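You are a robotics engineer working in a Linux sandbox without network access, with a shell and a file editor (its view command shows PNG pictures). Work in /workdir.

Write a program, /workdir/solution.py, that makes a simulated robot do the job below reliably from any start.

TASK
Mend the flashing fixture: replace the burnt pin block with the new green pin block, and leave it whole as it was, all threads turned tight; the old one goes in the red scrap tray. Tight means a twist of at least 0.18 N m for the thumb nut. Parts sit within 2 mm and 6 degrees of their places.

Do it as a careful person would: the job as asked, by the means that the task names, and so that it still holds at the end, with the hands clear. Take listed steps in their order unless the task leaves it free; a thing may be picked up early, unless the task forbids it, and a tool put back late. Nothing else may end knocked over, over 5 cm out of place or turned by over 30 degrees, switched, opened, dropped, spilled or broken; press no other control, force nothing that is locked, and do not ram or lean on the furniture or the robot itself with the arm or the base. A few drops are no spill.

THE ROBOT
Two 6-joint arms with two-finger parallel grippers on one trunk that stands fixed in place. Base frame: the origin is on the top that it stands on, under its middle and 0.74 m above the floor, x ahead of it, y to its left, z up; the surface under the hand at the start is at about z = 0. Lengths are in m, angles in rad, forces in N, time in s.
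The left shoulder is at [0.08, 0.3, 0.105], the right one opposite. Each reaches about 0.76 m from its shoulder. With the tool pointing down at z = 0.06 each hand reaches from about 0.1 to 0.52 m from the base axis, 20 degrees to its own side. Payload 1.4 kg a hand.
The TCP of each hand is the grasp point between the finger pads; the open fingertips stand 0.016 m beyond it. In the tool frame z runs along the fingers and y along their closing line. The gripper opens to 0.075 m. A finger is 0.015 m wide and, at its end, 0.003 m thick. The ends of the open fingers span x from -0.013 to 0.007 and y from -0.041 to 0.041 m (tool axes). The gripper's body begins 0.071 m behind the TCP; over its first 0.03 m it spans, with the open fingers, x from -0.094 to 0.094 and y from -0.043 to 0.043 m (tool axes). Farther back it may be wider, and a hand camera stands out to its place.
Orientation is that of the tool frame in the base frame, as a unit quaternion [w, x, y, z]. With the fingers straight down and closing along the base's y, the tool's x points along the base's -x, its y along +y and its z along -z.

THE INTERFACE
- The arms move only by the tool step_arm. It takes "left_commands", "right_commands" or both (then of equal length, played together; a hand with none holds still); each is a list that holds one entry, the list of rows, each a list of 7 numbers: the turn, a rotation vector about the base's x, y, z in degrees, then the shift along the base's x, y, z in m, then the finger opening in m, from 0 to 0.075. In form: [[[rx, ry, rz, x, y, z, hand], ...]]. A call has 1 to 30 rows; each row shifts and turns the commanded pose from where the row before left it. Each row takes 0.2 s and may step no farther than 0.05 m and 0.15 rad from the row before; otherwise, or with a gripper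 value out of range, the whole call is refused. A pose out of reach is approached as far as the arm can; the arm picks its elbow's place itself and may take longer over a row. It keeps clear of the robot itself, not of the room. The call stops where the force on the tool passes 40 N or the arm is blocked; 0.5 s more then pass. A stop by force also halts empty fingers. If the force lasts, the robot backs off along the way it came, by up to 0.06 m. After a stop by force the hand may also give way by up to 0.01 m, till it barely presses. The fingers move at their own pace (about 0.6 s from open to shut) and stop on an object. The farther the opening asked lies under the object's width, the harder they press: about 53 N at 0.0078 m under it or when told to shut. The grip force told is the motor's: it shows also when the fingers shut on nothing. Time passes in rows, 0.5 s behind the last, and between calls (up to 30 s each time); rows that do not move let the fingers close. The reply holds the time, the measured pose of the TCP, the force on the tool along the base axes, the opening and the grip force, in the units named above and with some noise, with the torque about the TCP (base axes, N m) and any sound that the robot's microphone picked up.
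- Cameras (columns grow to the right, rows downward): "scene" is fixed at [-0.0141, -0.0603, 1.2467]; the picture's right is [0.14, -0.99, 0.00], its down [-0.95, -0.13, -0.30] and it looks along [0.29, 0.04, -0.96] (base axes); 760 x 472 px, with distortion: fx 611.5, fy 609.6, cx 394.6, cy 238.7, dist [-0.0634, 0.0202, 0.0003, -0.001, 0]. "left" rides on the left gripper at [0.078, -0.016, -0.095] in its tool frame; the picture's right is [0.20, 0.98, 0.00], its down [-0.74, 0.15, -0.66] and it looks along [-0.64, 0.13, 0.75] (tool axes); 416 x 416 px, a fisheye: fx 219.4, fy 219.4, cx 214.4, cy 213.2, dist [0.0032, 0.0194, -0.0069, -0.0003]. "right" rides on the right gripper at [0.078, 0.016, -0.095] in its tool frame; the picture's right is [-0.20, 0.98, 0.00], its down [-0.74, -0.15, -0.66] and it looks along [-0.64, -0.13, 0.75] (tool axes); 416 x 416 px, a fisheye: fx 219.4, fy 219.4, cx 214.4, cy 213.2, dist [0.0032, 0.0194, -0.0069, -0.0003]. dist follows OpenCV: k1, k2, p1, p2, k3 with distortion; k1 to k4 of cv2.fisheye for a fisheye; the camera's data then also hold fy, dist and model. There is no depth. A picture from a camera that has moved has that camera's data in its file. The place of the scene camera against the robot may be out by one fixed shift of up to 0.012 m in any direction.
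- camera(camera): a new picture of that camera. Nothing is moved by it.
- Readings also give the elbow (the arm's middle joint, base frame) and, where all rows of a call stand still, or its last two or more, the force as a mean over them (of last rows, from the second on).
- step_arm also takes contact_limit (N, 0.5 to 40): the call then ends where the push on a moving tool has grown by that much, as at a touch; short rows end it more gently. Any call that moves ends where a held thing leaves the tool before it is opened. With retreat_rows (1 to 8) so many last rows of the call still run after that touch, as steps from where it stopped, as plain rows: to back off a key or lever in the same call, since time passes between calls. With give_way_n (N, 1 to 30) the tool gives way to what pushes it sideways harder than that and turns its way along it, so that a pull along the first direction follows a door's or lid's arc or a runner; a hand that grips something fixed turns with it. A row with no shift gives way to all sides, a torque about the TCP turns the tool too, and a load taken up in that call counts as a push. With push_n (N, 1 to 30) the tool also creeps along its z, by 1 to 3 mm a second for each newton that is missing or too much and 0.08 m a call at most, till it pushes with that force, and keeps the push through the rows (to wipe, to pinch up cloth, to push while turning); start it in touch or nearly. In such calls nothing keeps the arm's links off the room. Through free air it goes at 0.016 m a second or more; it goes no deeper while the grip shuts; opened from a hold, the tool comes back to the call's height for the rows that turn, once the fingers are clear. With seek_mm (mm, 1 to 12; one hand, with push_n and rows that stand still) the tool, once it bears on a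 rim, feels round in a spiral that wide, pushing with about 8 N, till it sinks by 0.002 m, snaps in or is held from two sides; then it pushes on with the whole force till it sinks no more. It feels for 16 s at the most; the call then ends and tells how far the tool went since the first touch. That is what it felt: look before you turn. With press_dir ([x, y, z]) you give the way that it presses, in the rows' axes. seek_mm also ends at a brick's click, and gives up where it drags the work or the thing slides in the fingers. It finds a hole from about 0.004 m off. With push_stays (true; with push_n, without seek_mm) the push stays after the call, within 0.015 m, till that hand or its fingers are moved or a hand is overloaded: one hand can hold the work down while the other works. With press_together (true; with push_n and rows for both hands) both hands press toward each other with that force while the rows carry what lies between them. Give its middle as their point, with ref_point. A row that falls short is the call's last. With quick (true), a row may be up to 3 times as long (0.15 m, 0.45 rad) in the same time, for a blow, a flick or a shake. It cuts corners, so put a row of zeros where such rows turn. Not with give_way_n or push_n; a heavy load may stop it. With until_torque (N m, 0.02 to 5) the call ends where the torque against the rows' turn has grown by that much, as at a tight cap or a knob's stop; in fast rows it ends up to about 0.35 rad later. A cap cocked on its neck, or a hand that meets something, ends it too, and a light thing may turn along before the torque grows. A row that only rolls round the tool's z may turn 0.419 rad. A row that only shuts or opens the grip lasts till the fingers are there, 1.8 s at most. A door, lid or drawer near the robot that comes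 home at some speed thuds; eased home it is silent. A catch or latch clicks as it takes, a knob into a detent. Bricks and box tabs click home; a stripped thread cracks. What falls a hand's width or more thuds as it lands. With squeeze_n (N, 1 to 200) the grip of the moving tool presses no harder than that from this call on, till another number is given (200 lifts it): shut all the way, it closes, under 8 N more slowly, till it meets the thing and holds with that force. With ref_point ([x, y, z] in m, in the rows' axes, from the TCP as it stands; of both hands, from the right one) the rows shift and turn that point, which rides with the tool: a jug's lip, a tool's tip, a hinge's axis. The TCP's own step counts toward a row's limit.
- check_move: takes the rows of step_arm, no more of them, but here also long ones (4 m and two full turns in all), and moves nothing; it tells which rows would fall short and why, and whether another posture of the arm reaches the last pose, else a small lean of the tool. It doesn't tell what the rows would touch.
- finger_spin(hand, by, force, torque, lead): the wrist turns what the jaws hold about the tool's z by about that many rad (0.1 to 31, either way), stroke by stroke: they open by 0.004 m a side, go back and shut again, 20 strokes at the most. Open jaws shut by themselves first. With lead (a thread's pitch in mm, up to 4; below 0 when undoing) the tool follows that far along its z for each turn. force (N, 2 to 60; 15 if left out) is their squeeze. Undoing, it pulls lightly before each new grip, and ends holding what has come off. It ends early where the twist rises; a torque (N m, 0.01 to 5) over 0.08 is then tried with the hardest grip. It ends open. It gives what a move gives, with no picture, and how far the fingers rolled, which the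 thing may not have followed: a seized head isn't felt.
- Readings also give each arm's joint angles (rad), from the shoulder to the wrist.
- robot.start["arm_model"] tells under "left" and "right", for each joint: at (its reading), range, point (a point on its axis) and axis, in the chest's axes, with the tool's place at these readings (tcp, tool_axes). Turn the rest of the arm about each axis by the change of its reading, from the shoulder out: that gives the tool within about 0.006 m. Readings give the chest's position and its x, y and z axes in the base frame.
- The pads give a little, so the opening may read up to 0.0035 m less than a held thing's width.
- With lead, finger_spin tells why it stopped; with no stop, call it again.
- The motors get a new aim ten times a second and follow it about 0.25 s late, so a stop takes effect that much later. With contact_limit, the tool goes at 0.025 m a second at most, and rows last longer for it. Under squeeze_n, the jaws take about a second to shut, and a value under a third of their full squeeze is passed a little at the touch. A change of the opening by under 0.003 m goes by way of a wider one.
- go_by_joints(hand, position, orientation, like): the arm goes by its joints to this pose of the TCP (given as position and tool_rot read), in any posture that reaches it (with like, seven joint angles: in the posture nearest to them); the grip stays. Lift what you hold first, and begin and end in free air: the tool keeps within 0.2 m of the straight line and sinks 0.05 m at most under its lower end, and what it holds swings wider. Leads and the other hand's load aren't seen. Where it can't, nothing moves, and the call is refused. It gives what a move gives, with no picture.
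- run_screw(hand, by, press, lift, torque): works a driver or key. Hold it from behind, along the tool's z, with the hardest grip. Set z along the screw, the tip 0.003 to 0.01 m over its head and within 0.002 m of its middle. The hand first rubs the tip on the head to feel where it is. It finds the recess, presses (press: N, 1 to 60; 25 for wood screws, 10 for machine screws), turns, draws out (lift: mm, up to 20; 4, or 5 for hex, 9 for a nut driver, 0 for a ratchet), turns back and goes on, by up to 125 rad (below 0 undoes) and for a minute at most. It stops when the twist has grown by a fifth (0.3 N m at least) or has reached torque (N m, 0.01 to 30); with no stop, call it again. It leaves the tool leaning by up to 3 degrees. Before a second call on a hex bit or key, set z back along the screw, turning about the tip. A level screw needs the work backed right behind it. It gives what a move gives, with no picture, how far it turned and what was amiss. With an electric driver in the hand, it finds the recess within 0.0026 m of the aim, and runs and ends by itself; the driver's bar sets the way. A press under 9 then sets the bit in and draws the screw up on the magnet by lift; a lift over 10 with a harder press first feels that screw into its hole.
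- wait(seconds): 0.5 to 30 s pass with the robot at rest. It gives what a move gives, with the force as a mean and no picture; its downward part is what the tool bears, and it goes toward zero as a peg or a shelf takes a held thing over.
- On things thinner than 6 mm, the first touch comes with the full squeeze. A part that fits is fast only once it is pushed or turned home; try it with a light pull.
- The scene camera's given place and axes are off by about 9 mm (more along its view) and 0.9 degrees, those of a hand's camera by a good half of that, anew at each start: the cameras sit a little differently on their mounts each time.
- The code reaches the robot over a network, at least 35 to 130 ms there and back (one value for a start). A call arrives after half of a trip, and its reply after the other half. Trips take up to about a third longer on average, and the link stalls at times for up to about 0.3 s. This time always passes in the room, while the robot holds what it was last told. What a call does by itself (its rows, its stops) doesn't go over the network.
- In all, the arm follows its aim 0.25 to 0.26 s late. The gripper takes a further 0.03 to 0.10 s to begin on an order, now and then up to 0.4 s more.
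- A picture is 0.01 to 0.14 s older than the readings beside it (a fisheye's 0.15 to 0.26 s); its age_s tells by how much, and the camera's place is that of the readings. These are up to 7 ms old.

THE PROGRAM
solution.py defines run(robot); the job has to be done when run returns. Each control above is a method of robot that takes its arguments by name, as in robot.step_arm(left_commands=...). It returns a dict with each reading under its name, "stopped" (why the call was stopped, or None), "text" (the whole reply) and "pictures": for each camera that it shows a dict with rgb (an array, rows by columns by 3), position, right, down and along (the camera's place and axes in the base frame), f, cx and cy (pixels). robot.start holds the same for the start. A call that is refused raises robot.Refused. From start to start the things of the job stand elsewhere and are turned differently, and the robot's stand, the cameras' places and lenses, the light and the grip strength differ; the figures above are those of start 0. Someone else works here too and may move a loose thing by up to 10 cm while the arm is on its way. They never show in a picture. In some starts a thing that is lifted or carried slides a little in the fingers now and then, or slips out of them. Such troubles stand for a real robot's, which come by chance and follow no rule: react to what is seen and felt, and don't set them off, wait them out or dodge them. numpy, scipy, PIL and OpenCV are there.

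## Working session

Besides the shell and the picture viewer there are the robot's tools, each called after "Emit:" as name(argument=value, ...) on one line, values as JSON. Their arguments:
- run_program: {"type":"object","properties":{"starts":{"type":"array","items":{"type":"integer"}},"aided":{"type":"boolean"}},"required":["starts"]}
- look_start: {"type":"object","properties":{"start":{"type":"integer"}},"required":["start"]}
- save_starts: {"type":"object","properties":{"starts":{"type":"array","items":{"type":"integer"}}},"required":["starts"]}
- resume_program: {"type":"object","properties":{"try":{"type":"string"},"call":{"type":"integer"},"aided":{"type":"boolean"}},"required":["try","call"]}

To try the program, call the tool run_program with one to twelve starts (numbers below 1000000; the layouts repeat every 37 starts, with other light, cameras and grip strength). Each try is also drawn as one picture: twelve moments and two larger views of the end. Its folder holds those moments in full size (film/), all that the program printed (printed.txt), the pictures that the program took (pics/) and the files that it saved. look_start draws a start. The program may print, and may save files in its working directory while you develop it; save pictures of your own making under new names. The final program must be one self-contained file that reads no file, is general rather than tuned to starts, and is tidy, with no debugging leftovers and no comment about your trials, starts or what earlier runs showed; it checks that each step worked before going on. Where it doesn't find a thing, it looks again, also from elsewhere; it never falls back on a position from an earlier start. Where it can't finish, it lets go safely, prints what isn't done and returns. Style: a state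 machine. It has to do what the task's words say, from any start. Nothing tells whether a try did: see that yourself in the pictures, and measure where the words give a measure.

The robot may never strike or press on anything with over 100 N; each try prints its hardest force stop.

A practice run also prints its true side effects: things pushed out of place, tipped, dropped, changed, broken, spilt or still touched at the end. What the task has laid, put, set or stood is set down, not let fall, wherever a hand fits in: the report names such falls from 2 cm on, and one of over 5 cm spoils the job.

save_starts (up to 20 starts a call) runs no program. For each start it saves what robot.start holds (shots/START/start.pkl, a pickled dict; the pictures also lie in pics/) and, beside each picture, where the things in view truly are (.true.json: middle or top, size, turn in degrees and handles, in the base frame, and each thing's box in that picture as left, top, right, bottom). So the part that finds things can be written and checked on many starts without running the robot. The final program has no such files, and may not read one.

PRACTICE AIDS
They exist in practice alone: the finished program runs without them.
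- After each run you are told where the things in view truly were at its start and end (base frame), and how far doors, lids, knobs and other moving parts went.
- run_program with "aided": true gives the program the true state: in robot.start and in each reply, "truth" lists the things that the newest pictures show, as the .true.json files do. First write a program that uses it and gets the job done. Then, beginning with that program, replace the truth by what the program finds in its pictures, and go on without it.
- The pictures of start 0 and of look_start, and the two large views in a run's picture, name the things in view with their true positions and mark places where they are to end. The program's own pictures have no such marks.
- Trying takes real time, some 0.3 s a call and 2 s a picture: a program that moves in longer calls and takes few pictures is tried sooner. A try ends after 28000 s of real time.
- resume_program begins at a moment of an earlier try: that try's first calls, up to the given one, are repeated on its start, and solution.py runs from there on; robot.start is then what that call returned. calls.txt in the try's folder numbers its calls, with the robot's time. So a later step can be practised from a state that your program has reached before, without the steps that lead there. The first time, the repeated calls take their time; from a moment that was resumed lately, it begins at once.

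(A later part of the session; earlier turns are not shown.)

Emit:
run_program(starts=[168,169,170,171,172,173,174,175,176,177], aided=true)

```text
start 168: the program ran to its end; ended at 839 s after 443 calls; force stops 0; side effects: fx board is still touched; picture: runs/059_start168/film.png
truly, at the start (base frame, m): green pin block middle [0.358, 0.212, 0.009], turned -161.0 degrees; nest plate middle [0.35, 0.04, 0.037], turned -90.0 degrees; reference board middle [0.35, 0.04, 0.041], turned -90.0 degrees; red bridge middle [0.35, 0.04, 0.05], turned -90.0 degrees; thumb nut middle [0.35, 0.096, 0.066], turned -90.0 degrees; thumb nut middle [0.35, -0.016, 0.066], turned -90.0 degrees; burnt pin block middle [0.35, 0.04, 0.027], turned -90.0 degrees; red scrap tray top [0.436, -0.168, 0.004], turned -118.0 degrees; white plug middle [0.401, 0.295, 0.005], turned -90.0 degrees; white plug middle [0.401, 0.341, 0.005], turned -90.0 degrees; blue plug middle [0.398, 0.395, 0.005], turned -90.0 degrees; white lead middle [0.279, 0.318, 0.002]; red scrap tray middle [0.436, -0.168, 0.014], turned -118.0 degrees; blue plug middle [0.397, 0.441, 0.005], turned -90.0 degrees; blue lead middle [0.279, 0.418, 0.002]; docked watch head middle [0.519, 0.47, 0.051], turned -20.0 degrees
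truly, at the end (base frame, m): green pin block middle [0.358, 0.212, 0.009], turned -161.0 degrees; nest plate middle [0.35, 0.04, 0.037], turned -90.0 degrees; reference board middle [0.353, 0.037, 0.051], turned -91.0 degrees; red bridge middle [0.178, 0.038, 0.01], turned -91.0 degrees; thumb nut middle [0.406, 0.16, 0.007], turned -69.0 degrees; thumb nut middle [0.275, -0.074, 0.007], turned -78.0 degrees; burnt pin block middle [0.35, 0.04, 0.027], turned -90.0 degrees; red scrap tray top [0.436, -0.168, 0.004], turned -118.0 degrees; red scrap tray middle [0.436, -0.168, 0.014], turned -118.0 degrees; fixture leaflet middle [0.645, -0.028, 0.133], turned -94.0 degrees; white lead middle [0.279, 0.318, 0.002]; blue lead middle [0.279, 0.418, 0.002]
grasp, reference board: the fingers have missed it
drops board ok0/24 ok0/23 ok2/63 ok1/48 ok0/21 ok0/19 ok0/25

start 169: the program ran to its end; ended at 597 s after 260 calls; force stops 0; side effects: none; picture: runs/059_start169/film.png
truly, at the start (base frame, m): green pin block middle [0.42, -0.108, 0.009], turned 40.0 degrees; nest plate middle [0.3, -0.01, 0.037], turned -90.0 degrees; reference board middle [0.3, -0.01, 0.041], turned -90.0 degrees; red bridge middle [0.3, -0.01, 0.05], turned -90.0 degrees; thumb nut middle [0.3, 0.046, 0.066], turned -90.0 degrees; thumb nut middle [0.3, -0.066, 0.066], turned -90.0 degrees; red scrap tray top [0.345, -0.241, 0.004], turned -90.0 degrees; white plug middle [0.351, 0.291, 0.005], turned -90.0 degrees; blue plug middle [0.348, 0.345, 0.005], turned -90.0 degrees; white plug middle [0.351, 0.245, 0.005], turned -90.0 degrees; red scrap tray middle [0.345, -0.241, 0.014], turned -90.0 degrees; docked watch head middle [0.469, 0.42, 0.051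], turned -20.0 degrees; blue plug middle [0.347, 0.391, 0.005], turned -90.0 degrees; red plug middle [0.348, 0.445, 0.005], turned -90.0 degrees; white lead middle [0.229, 0.268, 0.002]; blue lead middle [0.229, 0.368, 0.002]
truly, at the end (base frame, m): green pin block middle [0.42, -0.108, 0.009], turned 40.0 degrees; nest plate middle [0.3, -0.01, 0.037], turned -90.0 degrees; reference board middle [0.3, -0.01, 0.041], turned -90.0 degrees; red bridge middle [0.386, 0.014, 0.01], turned -90.0 degrees; thumb nut middle [0.286, 0.13, 0.007], turned -77.0 degrees; thumb nut middle [0.176, -0.12, 0.007], turned 88.0 degrees; burnt pin block middle [0.3, -0.01, 0.027], turned -90.0 degrees; red scrap tray top [0.345, -0.241, 0.004], turned -90.0 degrees; red scrap tray middle [0.345, -0.241, 0.014], turned -90.0 degrees; white plug middle [0.351, 0.245, 0.005], turned -90.0 degrees; white plug middle [0.351, 0.291, 0.005], turned -90.0 degrees; fixture leaflet middle [0.603, -0.108, 0.133], turned -95.0 degrees; white lead middle [0.229, 0.268, 0.002]; blue plug middle [0.348, 0.345, 0.005], turned -90.0 degrees; blue plug middle [0.347, 0.391, 0.005], turned -90.0 degrees; blue lead middle [0.229, 0.368, 0.002]
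pick, red bridge: it does not show under the hand
drops bridge FAIL6/118

start 170: the program ran to its end; ended at 1493 s after 664 calls; force stops 0; side effects: none; picture: runs/059_start170/film.png
truly, at the start (base frame, m): green pin block middle [0.361, 0.174, 0.009], turned 103.0 degrees; nest plate middle [0.3, 0.04, 0.037], turned -90.0 degrees; reference board middle [0.3, 0.04, 0.041], turned -90.0 degrees; red bridge middle [0.3, 0.04, 0.05], turned -90.0 degrees; thumb nut middle [0.3, 0.096, 0.066], turned -90.0 degrees; thumb nut middle [0.3, -0.016, 0.066], turned -90.0 degrees; red scrap tray top [0.288, -0.173, 0.004], turned -86.0 degrees; white plug middle [0.351, 0.295, 0.005], turned -90.0 degrees; white plug middle [0.351, 0.341, 0.005], turned -90.0 degrees; blue plug middle [0.348, 0.395, 0.005], turned -90.0 degrees; blue plug middle [0.347, 0.441, 0.005], turned -90.0 degrees; docked watch head middle [0.469, 0.47, 0.051], turned -20.0 degrees; red scrap tray middle [0.288, -0.173, 0.014], turned -86.0 degrees; white lead middle [0.229, 0.318, 0.002]; red plug middle [0.348, 0.495, 0.005], turned -90.0 degrees; blue lead middle [0.229, 0.418, 0.002]
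truly, at the end (base frame, m): green pin block middle [0.361, 0.174, 0.009], turned 103.0 degrees; nest plate middle [0.34, 0.067, 0.04], turned -36.0 degrees; reference board middle [0.166, -0.072, 0.004], turned -90.0 degrees; red bridge middle [0.261, 0.194, 0.01], turned -149.0 degrees; thumb nut middle [0.15, 0.136, 0.007], turned -97.0 degrees; thumb nut middle [0.221, -0.073, 0.007], turned 35.0 degrees; burnt pin block middle [0.3, 0.04, 0.027], turned -89.0 degrees; red scrap tray top [0.288, -0.173, 0.004], turned -86.0 degrees; white plug middle [0.351, 0.295, 0.005], turned -90.0 degrees; white plug middle [0.351, 0.341, 0.005], turned -90.0 degrees; blue plug middle [0.348, 0.395, 0.005], turned -90.0 degrees; white lead middle [0.229, 0.318, 0.002]; red scrap tray middle [0.288, -0.173, 0.014], turned -86.0 degrees; blue plug middle [0.347, 0.441, 0.005], turned -90.0 degrees; blue lead middle [0.229, 0.418, 0.002]; docked watch head middle [0.469, 0.47, 0.051], turned -20.0 degrees
find, nest plate: the nest plate was not found
drops plate ok0/50 ok0/53 ok0/21 ok0/46 ok0/20 FAIL6/211

start 171: the program ran to its end; ended at 929 s after 507 calls; force stops 0; side effects: fx burnt is still touched; picture: runs/059_start171/film.png
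truly, at the start (base frame, m): green pin block middle [0.385, 0.045, 0.009], turned 153.0 degrees; nest plate middle [0.3, 0.04, 0.037], turned -90.0 degrees; reference board middle [0.3, 0.04, 0.041], turned -90.0 degrees; red bridge middle [0.3, 0.04, 0.05], turned -90.0 degrees; thumb nut middle [0.3, 0.096, 0.066], turned -90.0 degrees; thumb nut middle [0.3, -0.016, 0.066], turned -90.0 degrees; burnt pin block middle [0.3, 0.04, 0.027], turned -90.0 degrees; red scrap tray top [0.287, -0.167, 0.004], turned -121.0 degrees; white plug middle [0.351, 0.295, 0.005], turned -90.0 degrees; white plug middle [0.351, 0.341, 0.005], turned -90.0 degrees; blue plug middle [0.348, 0.395, 0.005], turned -90.0 degrees; blue plug middle [0.347, 0.441, 0.005], turned -90.0 degrees; docked watch head middle [0.469, 0.47, 0.051], turned -20.0 degrees; red scrap tray middle [0.287, -0.167, 0.014], turned -121.0 degrees; white lead middle [0.229, 0.318, 0.002]; red plug middle [0.348, 0.495, 0.005], turned -90.0 degrees
truly, at the end (base frame, m): green pin block middle [0.385, 0.045, 0.009], turned 153.0 degrees; nest plate middle [0.197, 0.039, 0.003], turned -90.0 degrees; reference board middle [0.213, -0.083, 0.004], turned -121.0 degrees; red bridge middle [0.296, 0.181, 0.01], turned 0.0 degrees; thumb nut middle [0.182, 0.152, 0.007], turned -68.0 degrees; thumb nut middle [0.38, -0.066, 0.007], turned -70.0 degrees; burnt pin block middle [0.308, 0.055, 0.045], turned -85.0 degrees; red scrap tray top [0.287, -0.167, 0.004], turned -121.0 degrees; white plug middle [0.351, 0.295, 0.005], turned -90.0 degrees; white plug middle [0.351, 0.341, 0.005], turned -90.0 degrees; blue plug middle [0.348, 0.395, 0.005], turned -90.0 degrees; white lead middle [0.229, 0.318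, 0.002]; blue plug middle [0.347, 0.441, 0.005], turned -90.0 degrees; docked watch head middle [0.469, 0.47, 0.051], turned -20.0 degrees; red scrap tray middle [0.287, -0.167, 0.014], turned -121.0 degrees; blue lead middle [0.229, 0.418, 0.002]
park, reference board: it slipped out of the fingers
drops old ok0/16 ok0/20 ok0/18 ok0/18 ok0/19 ok0/16 ok0/19 ok0/21 ok0/20 ok0/20

start 172: the program ran to its end; ended at 697 s after 278 calls; force stops 2, the hardest at 72 N; side effects: none; picture: runs/059_start172/film.png
truly, at the start (base frame, m): green pin block middle [0.26, -0.153, 0.009], turned 73.0 degrees; nest plate middle [0.35, -0.06, 0.037], turned -90.0 degrees; reference board middle [0.35, -0.06, 0.041], turned -90.0 degrees; red bridge middle [0.35, -0.06, 0.05], turned -90.0 degrees; thumb nut middle [0.35, -0.004, 0.066], turned -90.0 degrees; thumb nut middle [0.35, -0.116, 0.066], turned -90.0 degrees; burnt pin block middle [0.35, -0.06, 0.027], turned -90.0 degrees; red scrap tray top [0.375, -0.287, 0.004], turned -81.0 degrees; blue plug middle [0.398, 0.295, 0.005], turned -90.0 degrees; blue plug middle [0.397, 0.341, 0.005], turned -90.0 degrees; red scrap tray middle [0.375, -0.287, 0.014], turned -81.0 degrees; white plug middle [0.401, 0.241, 0.005], turned -90.0 degrees; red plug middle [0.398, 0.395, 0.005], turned -90.0 degrees; white plug middle [0.401, 0.195, 0.005], turned -90.0 degrees; docked watch head middle [0.519, 0.37, 0.051], turned -20.0 degrees; blue lead middle [0.279, 0.318, 0.002]
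truly, at the end (base frame, m): green pin block middle [0.252, -0.162, 0.009], turned 82.0 degrees; nest plate middle [0.35, -0.06, 0.037], turned -90.0 degrees; reference board middle [0.35, -0.06, 0.041], turned -90.0 degrees; red bridge middle [0.258, -0.06, 0.01], turned -68.0 degrees; thumb nut middle [0.304, 0.064, 0.007], turned 76.0 degrees; thumb nut middle [0.32, -0.202, 0.007], turned -73.0 degrees; burnt pin block middle [0.35, -0.06, 0.027], turned -90.0 degrees; red scrap tray top [0.375, -0.287, 0.004], turned -81.0 degrees; blue plug middle [0.398, 0.295, 0.005], turned -90.0 degrees; red scrap tray middle [0.375, -0.287, 0.014], turned -81.0 degrees; blue plug middle [0.397, 0.341, 0.005], turned -90.0 degrees; white plug middle [0.401, 0.241, 0.005], turned -90.0 degrees; red plug middle [0.398, 0.395, 0.005], turned -90.0 degrees; white plug middle [0.401, 0.195, 0.005], turned -90.0 degrees; blue lead middle [0.279, 0.318, 0.002]; docked watch head middle [0.519, 0.37, 0.051], turned -20.0 degrees
pick, red bridge: it does not show under the hand
drops bridge FAIL4/100

start 173: the program ran to its end; ended at 1049 s after 453 calls; force stops 0; side effects: none; picture: runs/059_start173/film.png
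truly, at the start (base frame, m): green pin block middle [0.349, 0.192, 0.009], turned -41.0 degrees; nest plate middle [0.3, 0.04, 0.037], turned -90.0 degrees; reference board middle [0.3, 0.04, 0.041], turned -90.0 degrees; red bridge middle [0.3, 0.04, 0.05], turned -90.0 degrees; thumb nut middle [0.3, 0.096, 0.066], turned -90.0 degrees; thumb nut middle [0.3, -0.016, 0.066], turned -90.0 degrees; red scrap tray top [0.302, -0.142, 0.004], turned -74.0 degrees; white plug middle [0.351, 0.295, 0.005], turned -90.0 degrees; white plug middle [0.351, 0.341, 0.005], turned -90.0 degrees; blue plug middle [0.348, 0.395, 0.005], turned -90.0 degrees; blue plug middle [0.347, 0.441, 0.005], turned -90.0 degrees; docked watch head middle [0.469, 0.47, 0.051], turned -20.0 degrees; white lead middle [0.229, 0.318, 0.002]; red scrap tray middle [0.302, -0.142, 0.014], turned -74.0 degrees; red plug middle [0.348, 0.495, 0.005], turned -90.0 degrees; blue lead middle [0.229, 0.418, 0.002]
truly, at the end (base frame, m): green pin block middle [0.349, 0.192, 0.009], turned -41.0 degrees; nest plate middle [0.3, 0.04, 0.037], turned -90.0 degrees; reference board middle [0.3, 0.04, 0.041], turned -89.0 degrees; red bridge middle [0.233, 0.187, 0.01], turned 30.0 degrees; thumb nut middle [0.206, 0.23, 0.007], turned -69.0 degrees; thumb nut middle [0.25, 0.146, 0.007], turned 118.0 degrees; burnt pin block middle [0.3, 0.04, 0.027], turned -90.0 degrees; red scrap tray top [0.302, -0.142, 0.004], turned -74.0 degrees; white lead middle [0.228, 0.32, 0.002]; white plug middle [0.351, 0.297, 0.005], turned -89.0 degrees; red scrap tray middle [0.302, -0.142, 0.014], turned -74.0 degrees; white plug middle [0.349, 0.351, 0.005], turned -89.0 degrees; blue lead middle [0.229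, 0.418, 0.002]; blue plug middle [0.348, 0.395, 0.005], turned -90.0 degrees; blue plug middle [0.347, 0.441, 0.005], turned -90.0 degrees; red lead middle [0.229, 0.518, 0.002]
pick, red bridge: it does not show under the hand
drops bridge ok0/20 ok0/97 ok0/19 FAIL5/110

start 174: the program ran to its end; ended at 893 s after 515 calls; force stops 0; side effects: fx block is still touched; picture: runs/059_start174/film.png
truly, at the start (base frame, m): green pin block middle [0.389, 0.223, 0.009], turned -6.0 degrees; nest plate middle [0.35, 0.04, 0.037], turned -90.0 degrees; reference board middle [0.35, 0.04, 0.041], turned -90.0 degrees; red bridge middle [0.35, 0.04, 0.05], turned -90.0 degrees; thumb nut middle [0.35, 0.096, 0.066], turned -90.0 degrees; thumb nut middle [0.35, -0.016, 0.066], turned -90.0 degrees; burnt pin block middle [0.35, 0.04, 0.027], turned -90.0 degrees; red scrap tray top [0.352, -0.157, 0.004], turned -124.0 degrees; white plug middle [0.401, 0.295, 0.005], turned -90.0 degrees; white plug middle [0.401, 0.341, 0.005], turned -90.0 degrees; blue plug middle [0.398, 0.395, 0.005], turned -90.0 degrees; white lead middle [0.279, 0.318, 0.002]; blue plug middle [0.397, 0.441, 0.005], turned -90.0 degrees; red scrap tray middle [0.352, -0.157, 0.014], turned -124.0 degrees; blue lead middle [0.279, 0.418, 0.002]; docked watch head middle [0.519, 0.47, 0.051], turned -20.0 degrees
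truly, at the end (base frame, m): green pin block middle [0.366, 0.03, 0.045], turned -92.0 degrees; nest plate middle [0.248, 0.041, 0.003], turned -90.0 degrees; reference board middle [0.277, 0.168, 0.004], turned -89.0 degrees; red bridge middle [0.177, 0.041, 0.01], turned -89.0 degrees; thumb nut middle [0.332, 0.18, 0.007], turned -66.0 degrees; thumb nut middle [0.279, -0.069, 0.007], turned 61.0 degrees; burnt pin block middle [0.358, -0.158, 0.013], turned -125.0 degrees; red scrap tray top [0.352, -0.157, 0.004], turned -124.0 degrees; red scrap tray middle [0.352, -0.157, 0.014], turned -124.0 degrees; white plug middle [0.401, 0.295, 0.005], turned -90.0 degrees; fixture leaflet middle [0.61, -0.11, 0.133], turned -102.0 degrees; white lead middle [0.279, 0.318, 0.002]; white plug middle [0.401, 0.341, 0.005], turned -90.0 degrees; blue plug middle [0.398, 0.395, 0.005], turned -90.0 degrees; blue lead middle [0.279, 0.418, 0.002]
drops new ok0/19 ok0/18 ok0/20 ok0/18 ok0/21 ok0/17 ok0/15 ok0/16 ok0/17 ok0/21

start 175: the program ran to its end; ended at 794 s after 342 calls; force stops 0; side effects: fx nut0 on the floor; picture: runs/059_start175/film.png
truly, at the start (base frame, m): green pin block middle [0.22, -0.092, 0.009], turned -149.0 degrees; nest plate middle [0.3, 0.04, 0.037], turned -90.0 degrees; reference board middle [0.3, 0.04, 0.041], turned -90.0 degrees; red bridge middle [0.3, 0.04, 0.05], turned -90.0 degrees; thumb nut middle [0.3, 0.096, 0.066], turned -90.0 degrees; thumb nut middle [0.3, -0.016, 0.066], turned -90.0 degrees; red scrap tray top [0.341, -0.127, 0.004], turned -76.0 degrees; white plug middle [0.351, 0.295, 0.005], turned -90.0 degrees; white plug middle [0.351, 0.341, 0.005], turned -90.0 degrees; blue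 plug middle [0.348, 0.395, 0.005], turned -90.0 degrees; blue plug middle [0.347, 0.441, 0.005], turned -90.0 degrees; docked watch head middle [0.469, 0.47, 0.051], turned -20.0 degrees; white lead middle [0.229, 0.318, 0.002]; red scrap tray middle [0.341, -0.127, 0.014], turned -76.0 degrees; red plug middle [0.348, 0.495, 0.005], turned -90.0 degrees; blue lead middle [0.229, 0.418, 0.002]
truly, at the end (base frame, m): green pin block middle [0.22, -0.092, 0.009], turned -149.0 degrees; nest plate middle [0.3, 0.04, 0.037], turned -90.0 degrees; reference board middle [0.3, 0.04, 0.041], turned -90.0 degrees; red bridge middle [0.3, 0.04, 0.05], turned -90.0 degrees; thumb nut middle [0.3, -0.016, 0.066], turned -90.0 degrees; red scrap tray top [0.341, -0.127, 0.004], turned -76.0 degrees; white plug middle [0.351, 0.295, 0.005], turned -90.0 degrees; white plug middle [0.351, 0.341, 0.005], turned -90.0 degrees; blue plug middle [0.348, 0.395, 0.005], turned -90.0 degrees; white lead middle [0.229, 0.318, 0.002]; blue plug middle [0.347, 0.441, 0.005], turned -90.0 degrees; red scrap tray middle [0.341, -0.127, 0.014], turned -76.0 degrees; blue lead middle [0.229, 0.418, 0.002]; docked watch head middle [0.469, 0.47, 0.051], turned -20.0 degrees; red plug middle [0.348, 0.495, 0.005], turned -90.0 degrees; red plug middle [0.347, 0.541, 0.005], turned -90.0 degrees
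find, left thumb nut: the left thumb nut was not found
drops nut ok0/21 ok0/19 FAIL6/211

start 176: the program ran to its end; ended at 476 s after 196 calls; force stops 0; side effects: none; picture: runs/059_start176/film.png
truly, at the start (base frame, m): green pin block middle [0.113, 0.046, 0.009], turned 147.0 degrees; nest plate middle [0.3, -0.01, 0.037], turned -90.0 degrees; reference board middle [0.3, -0.01, 0.041], turned -90.0 degrees; red bridge middle [0.3, -0.01, 0.05], turned -90.0 degrees; thumb nut middle [0.3, 0.046, 0.066], turned -90.0 degrees; thumb nut middle [0.3, -0.066, 0.066], turned -90.0 degrees; red scrap tray top [0.316, -0.235, 0.004], turned -51.0 degrees; white plug middle [0.351, 0.291, 0.005], turned -90.0 degrees; blue plug middle [0.348, 0.345, 0.005], turned -90.0 degrees; white plug middle [0.351, 0.245, 0.005], turned -90.0 degrees; docked watch head middle [0.469, 0.42, 0.051], turned -20.0 degrees; blue plug middle [0.347, 0.391, 0.005], turned -90.0 degrees; red scrap tray middle [0.316, -0.235, 0.014], turned -51.0 degrees; red plug middle [0.348, 0.445, 0.005], turned -90.0 degrees; white lead middle [0.229, 0.268, 0.002]; blue lead middle [0.229, 0.368, 0.002]
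truly, at the end (base frame, m): green pin block middle [0.113, 0.046, 0.009], turned 147.0 degrees; nest plate middle [0.3, -0.01, 0.037], turned -90.0 degrees; reference board middle [0.3, -0.01, 0.041], turned -90.0 degrees; red bridge middle [0.24, 0.194, 0.01], turned 35.0 degrees; thumb nut middle [0.3, 0.137, 0.007], turned -77.0 degrees; thumb nut middle [0.37, -0.128, 0.007], turned 98.0 degrees; burnt pin block middle [0.3, -0.01, 0.027], turned -90.0 degrees; red scrap tray top [0.316, -0.235, 0.004], turned -51.0 degrees; white lead middle [0.227, 0.271, 0.002]; white plug middle [0.347, 0.247, 0.005], turned -96.0 degrees; white plug middle [0.352, 0.291, 0.005], turned -90.0 degrees; blue lead middle [0.229, 0.368, 0.002]; blue plug middle [0.348, 0.345, 0.005], turned -90.0 degrees; red scrap tray middle [0.316, -0.235, 0.014], turned -51.0 degrees; blue plug middle [0.347, 0.391, 0.005], turned -90.0 degrees; red plug middle [0.348, 0.445, 0.005], turned -90.0 degrees
recover, red bridge: the left arm did not get through: out of reach
drops bridge FAIL6/64

start 177: the program ran to its end; ended at 889 s after 474 calls; force stops 0; side effects: fx burnt is still touched; picture: runs/059_start177/film.png
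truly, at the start (base frame, m): green pin block middle [0.402, 0.236, 0.009], turned 0.0 degrees; nest plate middle [0.3, 0.04, 0.037], turned -90.0 degrees; reference board middle [0.3, 0.04, 0.041], turned -90.0 degrees; red bridge middle [0.3, 0.04, 0.05], turned -90.0 degrees; thumb nut middle [0.3, 0.096, 0.066], turned -90.0 degrees; thumb nut middle [0.3, -0.016, 0.066], turned -90.0 degrees; burnt pin block middle [0.3, 0.04, 0.027], turned -90.0 degrees; red scrap tray top [0.297, -0.188, 0.004], turned -84.0 degrees; white plug middle [0.351, 0.295, 0.005], turned -90.0 degrees; white plug middle [0.351, 0.341, 0.005], turned -90.0 degrees; blue plug middle [0.348, 0.395, 0.005], turned -90.0 degrees; red scrap tray middle [0.297, -0.188, 0.014], turned -84.0 degrees; blue plug middle [0.347, 0.441, 0.005], turned -90.0 degrees; docked watch head middle [0.469, 0.47, 0.051], turned -20.0 degrees; white lead middle [0.229, 0.318, 0.002]; red plug middle [0.348, 0.495, 0.005], turned -90.0 degrees
truly, at the end (base frame, m): green pin block middle [0.402, 0.236, 0.009], turned 0.0 degrees; nest plate middle [0.203, 0.035, 0.003], turned -90.0 degrees; reference board middle [0.231, -0.072, 0.004], turned -92.0 degrees; red bridge middle [0.271, 0.177, 0.01], turned -149.0 degrees; thumb nut middle [0.353, 0.164, 0.007], turned -64.0 degrees; thumb nut middle [0.176, -0.087, 0.007], turned 103.0 degrees; burnt pin block middle [0.31, 0.046, 0.044], turned -95.0 degrees; red scrap tray top [0.297, -0.188, 0.004], turned -84.0 degrees; white plug middle [0.351, 0.295, 0.005], turned -90.0 degrees; white plug middle [0.351, 0.341, 0.005], turned -90.0 degrees; blue plug middle [0.348, 0.395, 0.005], turned -90.0 degrees; blue plug middle [0.347, 0.441, 0.005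], turned -90.0 degrees; docked watch head middle [0.469, 0.47, 0.051], turned -20.0 degrees; white lead middle [0.229, 0.318, 0.002]; red scrap tray middle [0.297, -0.188, 0.014], turned -84.0 degrees; fixture leaflet middle [0.545, -0.054, 0.133], turned -78.0 degrees
park, reference board: it slipped out of the fingers
drops old ok0/20 ok0/21 ok0/18 ok0/16 ok0/20 ok0/21 ok0/20 ok0/19 ok0/16 ok0/19
```

```bash
cd /workdir; ls dev dev/src; wc -l dev/src/*.py; for s in 169 172 173 176 170; do echo == $s; grep -n "DROP\|RESULT" runs/059_start$s/trace.txt | tail -8; done
```

```text
dev:
__pycache__
bd.py
bd2.py
bd3.py
bd4.py
bd5.py
bd6.py
build.sh
cfg.json
conv.py
core.py
devrun.py
drops.py
ed.py
ex1.py
ex2.py
ex3.py
ex4.py
ex5.py
ex6.py
ex7.py
ex8.py
fing.pkl
gb.py
harness.py
head.txt
kin.pkl
lg.py
lib.py
lv.py
m1.py
m2.py
m3.py
nutdrop.py
nv.py
nv2.py
old
p12.pkl
pm.py
psim.py
pv.py
r1.py
r2.py
r3.py
rob.py
rp.py
solution_v1.py
solution_v2.py
src
src_bak1
src_bak10
src_bak11
src_bak12
src_bak13
src_bak14
src_bak2
src_bak3
src_bak4
src_bak5
src_bak6
src_bak7
src_bak8
src_bak9
sv.py
t1.py
t10.py
t11.py
t12.py
t13.py
t14.py
t15.py
t16.py
t17.py
t18.py
t19.py
t2.py
t20.py
t21.py
t22.py
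t23.py
t24.py
t25.py
t26.py
t27.py
t28.py
t29.py
t3.py
t30.py
t31.py
t32.py
t33.py
t34.py
t35.py
t36.py
t37.py
t4.py
t5.py
t6.py
t7.py
t8.py
t9.py
vis.py
wrapper.py
ws.py
ws2.py
ws3.py

dev/src:
a_geometry.py
b_shapes.py
c_pictures.py
d_arm.py
e_bench.py
f_plan.py
g_job.py
    99 dev/src/a_geometry.py
   184 dev/src/b_shapes.py
   331 dev/src/c_pictures.py
   393 dev/src/d_arm.py
   446 dev/src/e_bench.py
   133 dev/src/f_plan.py
   493 dev/src/g_job.py
  2079 total
== 169
17:    [142] DROP [402.0, -20.0, 10.0] y-109.0 t180
51:    RESULT FAIL6/118 [402.0, -20.0, 10.0] y-109.0 t180
== 172
20:    [178] DROP [225.0, -75.0, 13.0] y-68.0 t3
56:    RESULT FAIL4/100 [225.0, -75.0, 13.0] y-68.0 t3
== 173
17:    [195] DROP [198.0, 33.0, 10.0] y-104.0 t0
22:    RESULT ok0/20 [198.0, 33.0, 10.0] y-104.0 t0
24:    [219] DROP [164.0, 58.0, 11.0] y-101.0 t90
45:    RESULT ok0/97 [164.0, 58.0, 11.0] y-101.0 t90
47:    [320] DROP [155.0, 36.0, 10.0] y-66.0 t180
52:    RESULT ok0/19 [155.0, 36.0, 10.0] y-66.0 t180
54:    [343] DROP [445.0, 13.0, 10.0] y-92.0 t180
97:    RESULT FAIL5/110 [445.0, 13.0, 10.0] y-92.0 t180
== 176
17:    [132] DROP [413.0, -17.0, 11.0] y-69.0 t90
42:    RESULT FAIL6/64 [413.0, -17.0, 11.0] y-69.0 t90
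== 170
57:    [354] DROP [200.0, 37.0, 3.0] y-83.0 t0
63:    RESULT ok0/21 [200.0, 37.0, 3.0] y-83.0 t0
65:    [379] DROP [217.0, 49.0, 3.0] y-80.0 t0
77:    RESULT ok0/46 [217.0, 49.0, 3.0] y-80.0 t0
79:    [429] DROP [188.0, 24.0, 3.0] y-88.0 t0
85:    RESULT ok0/20 [188.0, 24.0, 3.0] y-88.0 t0
87:    [453] DROP [340.0, 67.0, 40.0] y-36.0 t31
112:    RESULT FAIL6/211 [340.0, 67.0, 40.0] y-36.0 t31
```

```bash
cd /workdir; for s in 169 172 176; do echo == $s; sed -n '17,60p' runs/059_start$s/trace.txt | cut -c1-220; done; echo == 173; sed -n '54,100p' runs/059_start173/trace.txt | cut -c1-220
```

```text
== 169
    [142] DROP [402.0, -20.0, 10.0] y-109.0 t180
[142] recover r red bridge lie0 340s/4s [402.0, -20.0, 10.0] y-109.0 t180
[144] check r red bridge lie0 340s/9s [402.0, -20.0, 10.0] y-109.0 t180
pick, red bridge: it does not show under the hand
[146] pick r red bridge lie0 363s/28s [402.0, -20.0, 10.0] y-109.0 t180
[156] recover r red bridge lie0 368s/5s [402.0, -20.0, 10.0] y-109.0 t180
[158] check r red bridge lie0 368s/5s [402.0, -20.0, 10.0] y-109.0 t180
[161] pick l red bridge lie0 383s/16s [402.0, -20.0, 10.0] y-109.0 t180
[163] find l red bridge lie0 395s/18s [402.0, -20.0, 10.0] y-109.0 t180
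[166] pick l red bridge lie0 407s/16s [402.0, -20.0, 10.0] y-109.0 t180
[168] find l red bridge lie0 419s/15s [402.0, -20.0, 10.0] y-109.0 t180
pick, red bridge: it does not show under the hand
[172] pick r red bridge lie0 435s/19s [402.0, -20.0, 10.0] y-109.0 t180
[176] recover r red bridge lie0 441s/5s [402.0, -20.0, 10.0] y-109.0 t180
[178] check r red bridge lie0 441s/5s [402.0, -20.0, 10.0] y-109.0 t180
pick, red bridge: it does not show under the hand
[180] pick r red bridge lie0 456s/24s [402.0, -20.0, 10.0] y-109.0 t180
[188] recover r red bridge lie0 461s/5s [402.0, -20.0, 10.0] y-109.0 t180
[190] check r red bridge lie0 461s/7s [402.0, -20.0, 10.0] y-109.0 t180
[193] pick l red bridge lie0 501s/41s [402.0, -20.0, 10.0] y-109.0 t180
[208] grasp l red bridge lie0 505s/9s [403.0, -21.0, 21.0] y-109.0 t179
    [216] lower True z-expected -4.0 xy [ 0.11 -1.26]
[211] park l red bridge lie0 517s/21s [386.0, 14.0, 10.0] y-90.0 t180
[219] check l red bridge lie0 517s/4s [386.0, 14.0, 10.0] y-90.0 t180
pick, red bridge: it does not show under the hand
[221] pick l red bridge lie0 532s/27s [386.0, 14.0, 10.0] y-90.0 t180
[230] recover l red bridge lie0 537s/5s [386.0, 14.0, 10.0] y-90.0 t180
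[232] check l red bridge lie0 537s/3s [386.0, 14.0, 10.0] y-90.0 t180
pick, red bridge: it does not show under the hand
[235] pick r red bridge lie0 564s/28s [386.0, 14.0, 10.0] y-90.0 t180
[245] recover r red bridge lie0 569s/5s [386.0, 14.0, 10.0] y-90.0 t180
[247] check r red bridge lie0 569s/4s [386.0, 14.0, 10.0] y-90.0 t180
pick, red bridge: it does not show under the hand
[250] pick l red bridge lie0 596s/30s [386.0, 14.0, 10.0] y-90.0 t180
    RESULT FAIL6/118 [402.0, -20.0, 10.0] y-109.0 t180
drops bridge FAIL6/118
== 172
[161] pick r red bridge lie0 393s/28s [350.0, -60.0, 50.0] y-90.0 t0
[172] grasp r red bridge lie0 399s/11s [352.0, -58.0, 81.0] y-90.0 t1
    setup: it slipped out of the fingers
    [178] DROP [225.0, -75.0, 13.0] y-68.0 t3
[178] recover r red bridge lie0 405s/1s [225.0, -75.0, 13.0] y-68.0 t3
[179] check r red bridge lie0 405s/2s [225.0, -75.0, 13.0] y-68.0 t3
pick, red bridge: the right arm did not get through: stopped in row 20 (right hand): the force on the tool passed its limit at 47 N (the readings are from after the stop); the commanded pose is now the measured one
[181] pick r red bridge lie0 428s/28s [225.0, -75.0, 13.0] y-68.0 t3
[192] recover r red bridge lie0 431s/3s [225.0, -75.0, 13.0] y-68.0 t3
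[194] check r red bridge lie0 431s/2s [225.0, -75.0, 13.0] y-68.0 t3
pick, red bridge: the right arm did not get through: stopped in row 4 (right hand): the force on the tool passed its limit at 72 N (the readings are from after the stop); the commanded pose is now the measured one
[196] pick r red bridge lie0 452s/31s [258.0, -60.0, 13.0] y-68.0 t157
[206] recover r red bridge lie0 455s/4s [258.0, -60.0, 10.0] y-68.0 t180
[208] check r red bridge lie0 455s/7s [258.0, -60.0, 10.0] y-68.0 t180
choose, red bridge: no hand can take the red bridge to where it has to go
[209] recover r red bridge lie0 462s/6s [258.0, -60.0, 10.0] y-68.0 t180
[211] check r red bridge lie1 462s/14s [258.0, -60.0, 10.0] y-68.0 t180
[215] pick l red bridge lie1 506s/17s [258.0, -60.0, 10.0] y-68.0 t180
[217] find l red bridge lie0 518s/19s [258.0, -60.0, 10.0] y-68.0 t180
pick, red bridge: it does not show under the hand
[221] pick r red bridge lie0 539s/17s [258.0, -60.0, 10.0] y-68.0 t180
[226] recover r red bridge lie0 544s/6s [258.0, -60.0, 10.0] y-68.0 t180
[228] check r red bridge lie0 544s/7s [258.0, -60.0, 10.0] y-68.0 t180
[229] find r red bridge lie0 550s/10s [258.0, -60.0, 10.0] y-68.0 t180
[232] pick r red bridge lie0 557s/8s [258.0, -60.0, 10.0] y-68.0 t180
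[235] pick r red bridge lie0 560s/7s [258.0, -60.0, 10.0] y-68.0 t180
[237] find r red bridge lie0 567s/10s [258.0, -60.0, 10.0] y-68.0 t180
[241] pick l red bridge lie0 577s/11s [258.0, -60.0, 10.0] y-68.0 t180
[243] find l red bridge lie0 584s/13s [258.0, -60.0, 10.0] y-68.0 t180
[247] pick r red bridge lie0 602s/14s [258.0, -60.0, 10.0] y-68.0 t180
[250] find r red bridge lie0 608s/9s [258.0, -60.0, 10.0] y-68.0 t180
[254] pick l red bridge lie0 618s/12s [258.0, -60.0, 10.0] y-68.0 t180
[256] find l red bridge lie0 625s/15s [258.0, -60.0, 10.0] y-68.0 t180
[260] pick r red bridge lie0 642s/15s [258.0, -60.0, 10.0] y-68.0 t180
[263] find r red bridge lie0 649s/10s [258.0, -60.0, 10.0] y-68.0 t180
[267] pick l red bridge lie0 659s/15s [258.0, -60.0, 10.0] y-68.0 t180
[269] find l red bridge lie0 668s/18s [258.0, -60.0, 10.0] y-68.0 t180
[272] pick l red bridge lie0 678s/9s [258.0, -60.0, 10.0] y-68.0 t180
[274] find l red bridge lie0 686s/15s [258.0, -60.0, 10.0] y-68.0 t180
    RESULT FAIL4/100 [225.0, -75.0, 13.0] y-68.0 t3
drops bridge FAIL4/100
== 176
    [132] DROP [413.0, -17.0, 11.0] y-69.0 t90
[132] recover r red bridge lie0 318s/2s [413.0, -17.0, 11.0] y-69.0 t90
[133] check r red bridge lie0 318s/3s [413.0, -17.0, 11.0] y-69.0 t90
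[135] pick r red bridge lie1 323s/9s [413.0, -17.0, 11.0] y-69.0 t90
[138] pick r red bridge lie1 356s/28s [413.0, -17.0, 11.0] y-69.0 t90
[147] grasp r red bridge lie1 360s/9s [415.0, -15.0, 20.0] y-68.0 t90
    [155] lower True z-expected -4.4 xy [0.57 0.53]
[150] park r red bridge lie1 388s/55s [387.0, 27.0, 11.0] y-89.0 t90
[158] check r red bridge lie1 388s/3s [387.0, 27.0, 11.0] y-89.0 t90
[161] pick l red bridge lie1 438s/34s [387.0, 27.0, 11.0] y-89.0 t90
the red bridge does not show clearly in the fingers
[173] grasp l red bridge lie0 442s/7s [391.0, 25.0, 20.0] y-89.0 t91
    [182] lower True z-expected -5.1 xy [ 0.18 -0.09]
park, red bridge: the left arm did not get through: out of reach
[176] park l red bridge lie0 465s/47s [240.0, 194.0, 10.0] y35.0 t0
recover, red bridge: the left arm did not get through: out of reach
[186] recover l red bridge lie0 468s/2s [240.0, 194.0, 10.0] y35.0 t0
recover, red bridge: the left arm did not get through: out of reach
[188] recover l red bridge lie0 470s/2s [240.0, 194.0, 10.0] y35.0 t0
recover, red bridge: the left arm did not get through: out of reach
[190] recover l red bridge lie0 472s/2s [240.0, 194.0, 10.0] y35.0 t0
recover, red bridge: the left arm did not get through: out of reach
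[192] recover l red bridge lie0 474s/2s [240.0, 194.0, 10.0] y35.0 t0
recover, red bridge: the left arm did not get through: out of reach
[194] recover l red bridge lie0 476s/2s [240.0, 194.0, 10.0] y35.0 t0
    RESULT FAIL6/64 [413.0, -17.0, 11.0] y-69.0 t90
drops bridge FAIL6/64
== 173
    [343] DROP [445.0, 13.0, 10.0] y-92.0 t180
[343] recover l red bridge lie0 721s/2s [445.0, 13.0, 10.0] y-92.0 t180
[344] check l red bridge lie1 721s/22s [445.0, 13.0, 10.0] y-92.0 t180
[346] pick l red bridge lie1 749s/14s [445.0, 13.0, 10.0] y-92.0 t180
[348] find l red bridge lie0 761s/20s [445.0, 13.0, 10.0] y-92.0 t180
[352] pick r red bridge lie0 775s/15s [445.0, 13.0, 10.0] y-92.0 t180
[354] find r red bridge lie0 784s/13s [445.0, 13.0, 10.0] y-92.0 t180
pick, red bridge: it does not show under the hand
[358] pick l red bridge lie0 801s/25s [445.0, 13.0, 10.0] y-92.0 t180
[362] recover l red bridge lie0 808s/7s [445.0, 13.0, 10.0] y-92.0 t180
[364] check l red bridge lie0 808s/8s [445.0, 13.0, 10.0] y-92.0 t180
[365] find l red bridge lie0 818s/13s [445.0, 13.0, 10.0] y-92.0 t180
[368] pick l red bridge lie0 852s/51s [445.0, 13.0, 10.0] y-92.0 t180
[382] grasp l red bridge lie0 856s/7s [445.0, 14.0, 17.0] y-93.0 t180
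    [391] lower True z-expected -4.1 xy [-0.28 -0.49]
[385] park l red bridge lie0 878s/41s [233.0, 187.0, 10.0] y30.0 t180
[394] check l red bridge lie0 878s/8s [233.0, 187.0, 10.0] y30.0 t180
pick, red bridge: it does not show under the hand
[396] pick l red bridge lie0 893s/23s [233.0, 187.0, 10.0] y30.0 t180
[400] recover l red bridge lie0 901s/9s [233.0, 187.0, 10.0] y30.0 t180
[402] check l red bridge lie0 901s/6s [233.0, 187.0, 10.0] y30.0 t180
[404] pick l red bridge lie0 913s/12s [233.0, 187.0, 10.0] y30.0 t180
[406] find l red bridge lie0 919s/9s [233.0, 187.0, 10.0] y30.0 t180
[409] pick l red bridge lie0 923s/8s [233.0, 187.0, 10.0] y30.0 t180
[411] find l red bridge lie0 929s/10s [233.0, 187.0, 10.0] y30.0 t180
pick, red bridge: it does not show under the hand
[414] pick l red bridge lie0 945s/31s [233.0, 187.0, 10.0] y30.0 t180
[418] recover l red bridge lie0 953s/8s [233.0, 187.0, 10.0] y30.0 t180
[420] check l red bridge lie0 953s/4s [233.0, 187.0, 10.0] y30.0 t180
[422] pick l red bridge lie0 962s/11s [233.0, 187.0, 10.0] y30.0 t180
[424] find l red bridge lie0 968s/13s [233.0, 187.0, 10.0] y30.0 t180
pick, red bridge: it does not show under the hand
[427] pick l red bridge lie0 988s/29s [233.0, 187.0, 10.0] y30.0 t180
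[431] recover l red bridge lie0 997s/10s [233.0, 187.0, 10.0] y30.0 t180
[433] check l red bridge lie0 997s/6s [233.0, 187.0, 10.0] y30.0 t180
[435] pick l red bridge lie0 1008s/11s [233.0, 187.0, 10.0] y30.0 t180
[437] find l red bridge lie0 1014s/12s [233.0, 187.0, 10.0] y30.0 t180
[440] pick l red bridge lie0 1024s/7s [233.0, 187.0, 10.0] y30.0 t180
[442] find l red bridge lie0 1029s/14s [233.0, 187.0, 10.0] y30.0 t180
pick, red bridge: it does not show under the hand
[445] pick l red bridge lie0 1042s/13s [233.0, 187.0, 10.0] y30.0 t180
[449] recover l red bridge lie0 1046s/5s [233.0, 187.0, 10.0] y30.0 t180
[451] check l red bridge lie0 1046s/3s [233.0, 187.0, 10.0] y30.0 t180
    RESULT FAIL5/110 [445.0, 13.0, 10.0] y-92.0 t180
drops bridge ok0/20 ok0/97 ok0/19 FAIL5/110
```

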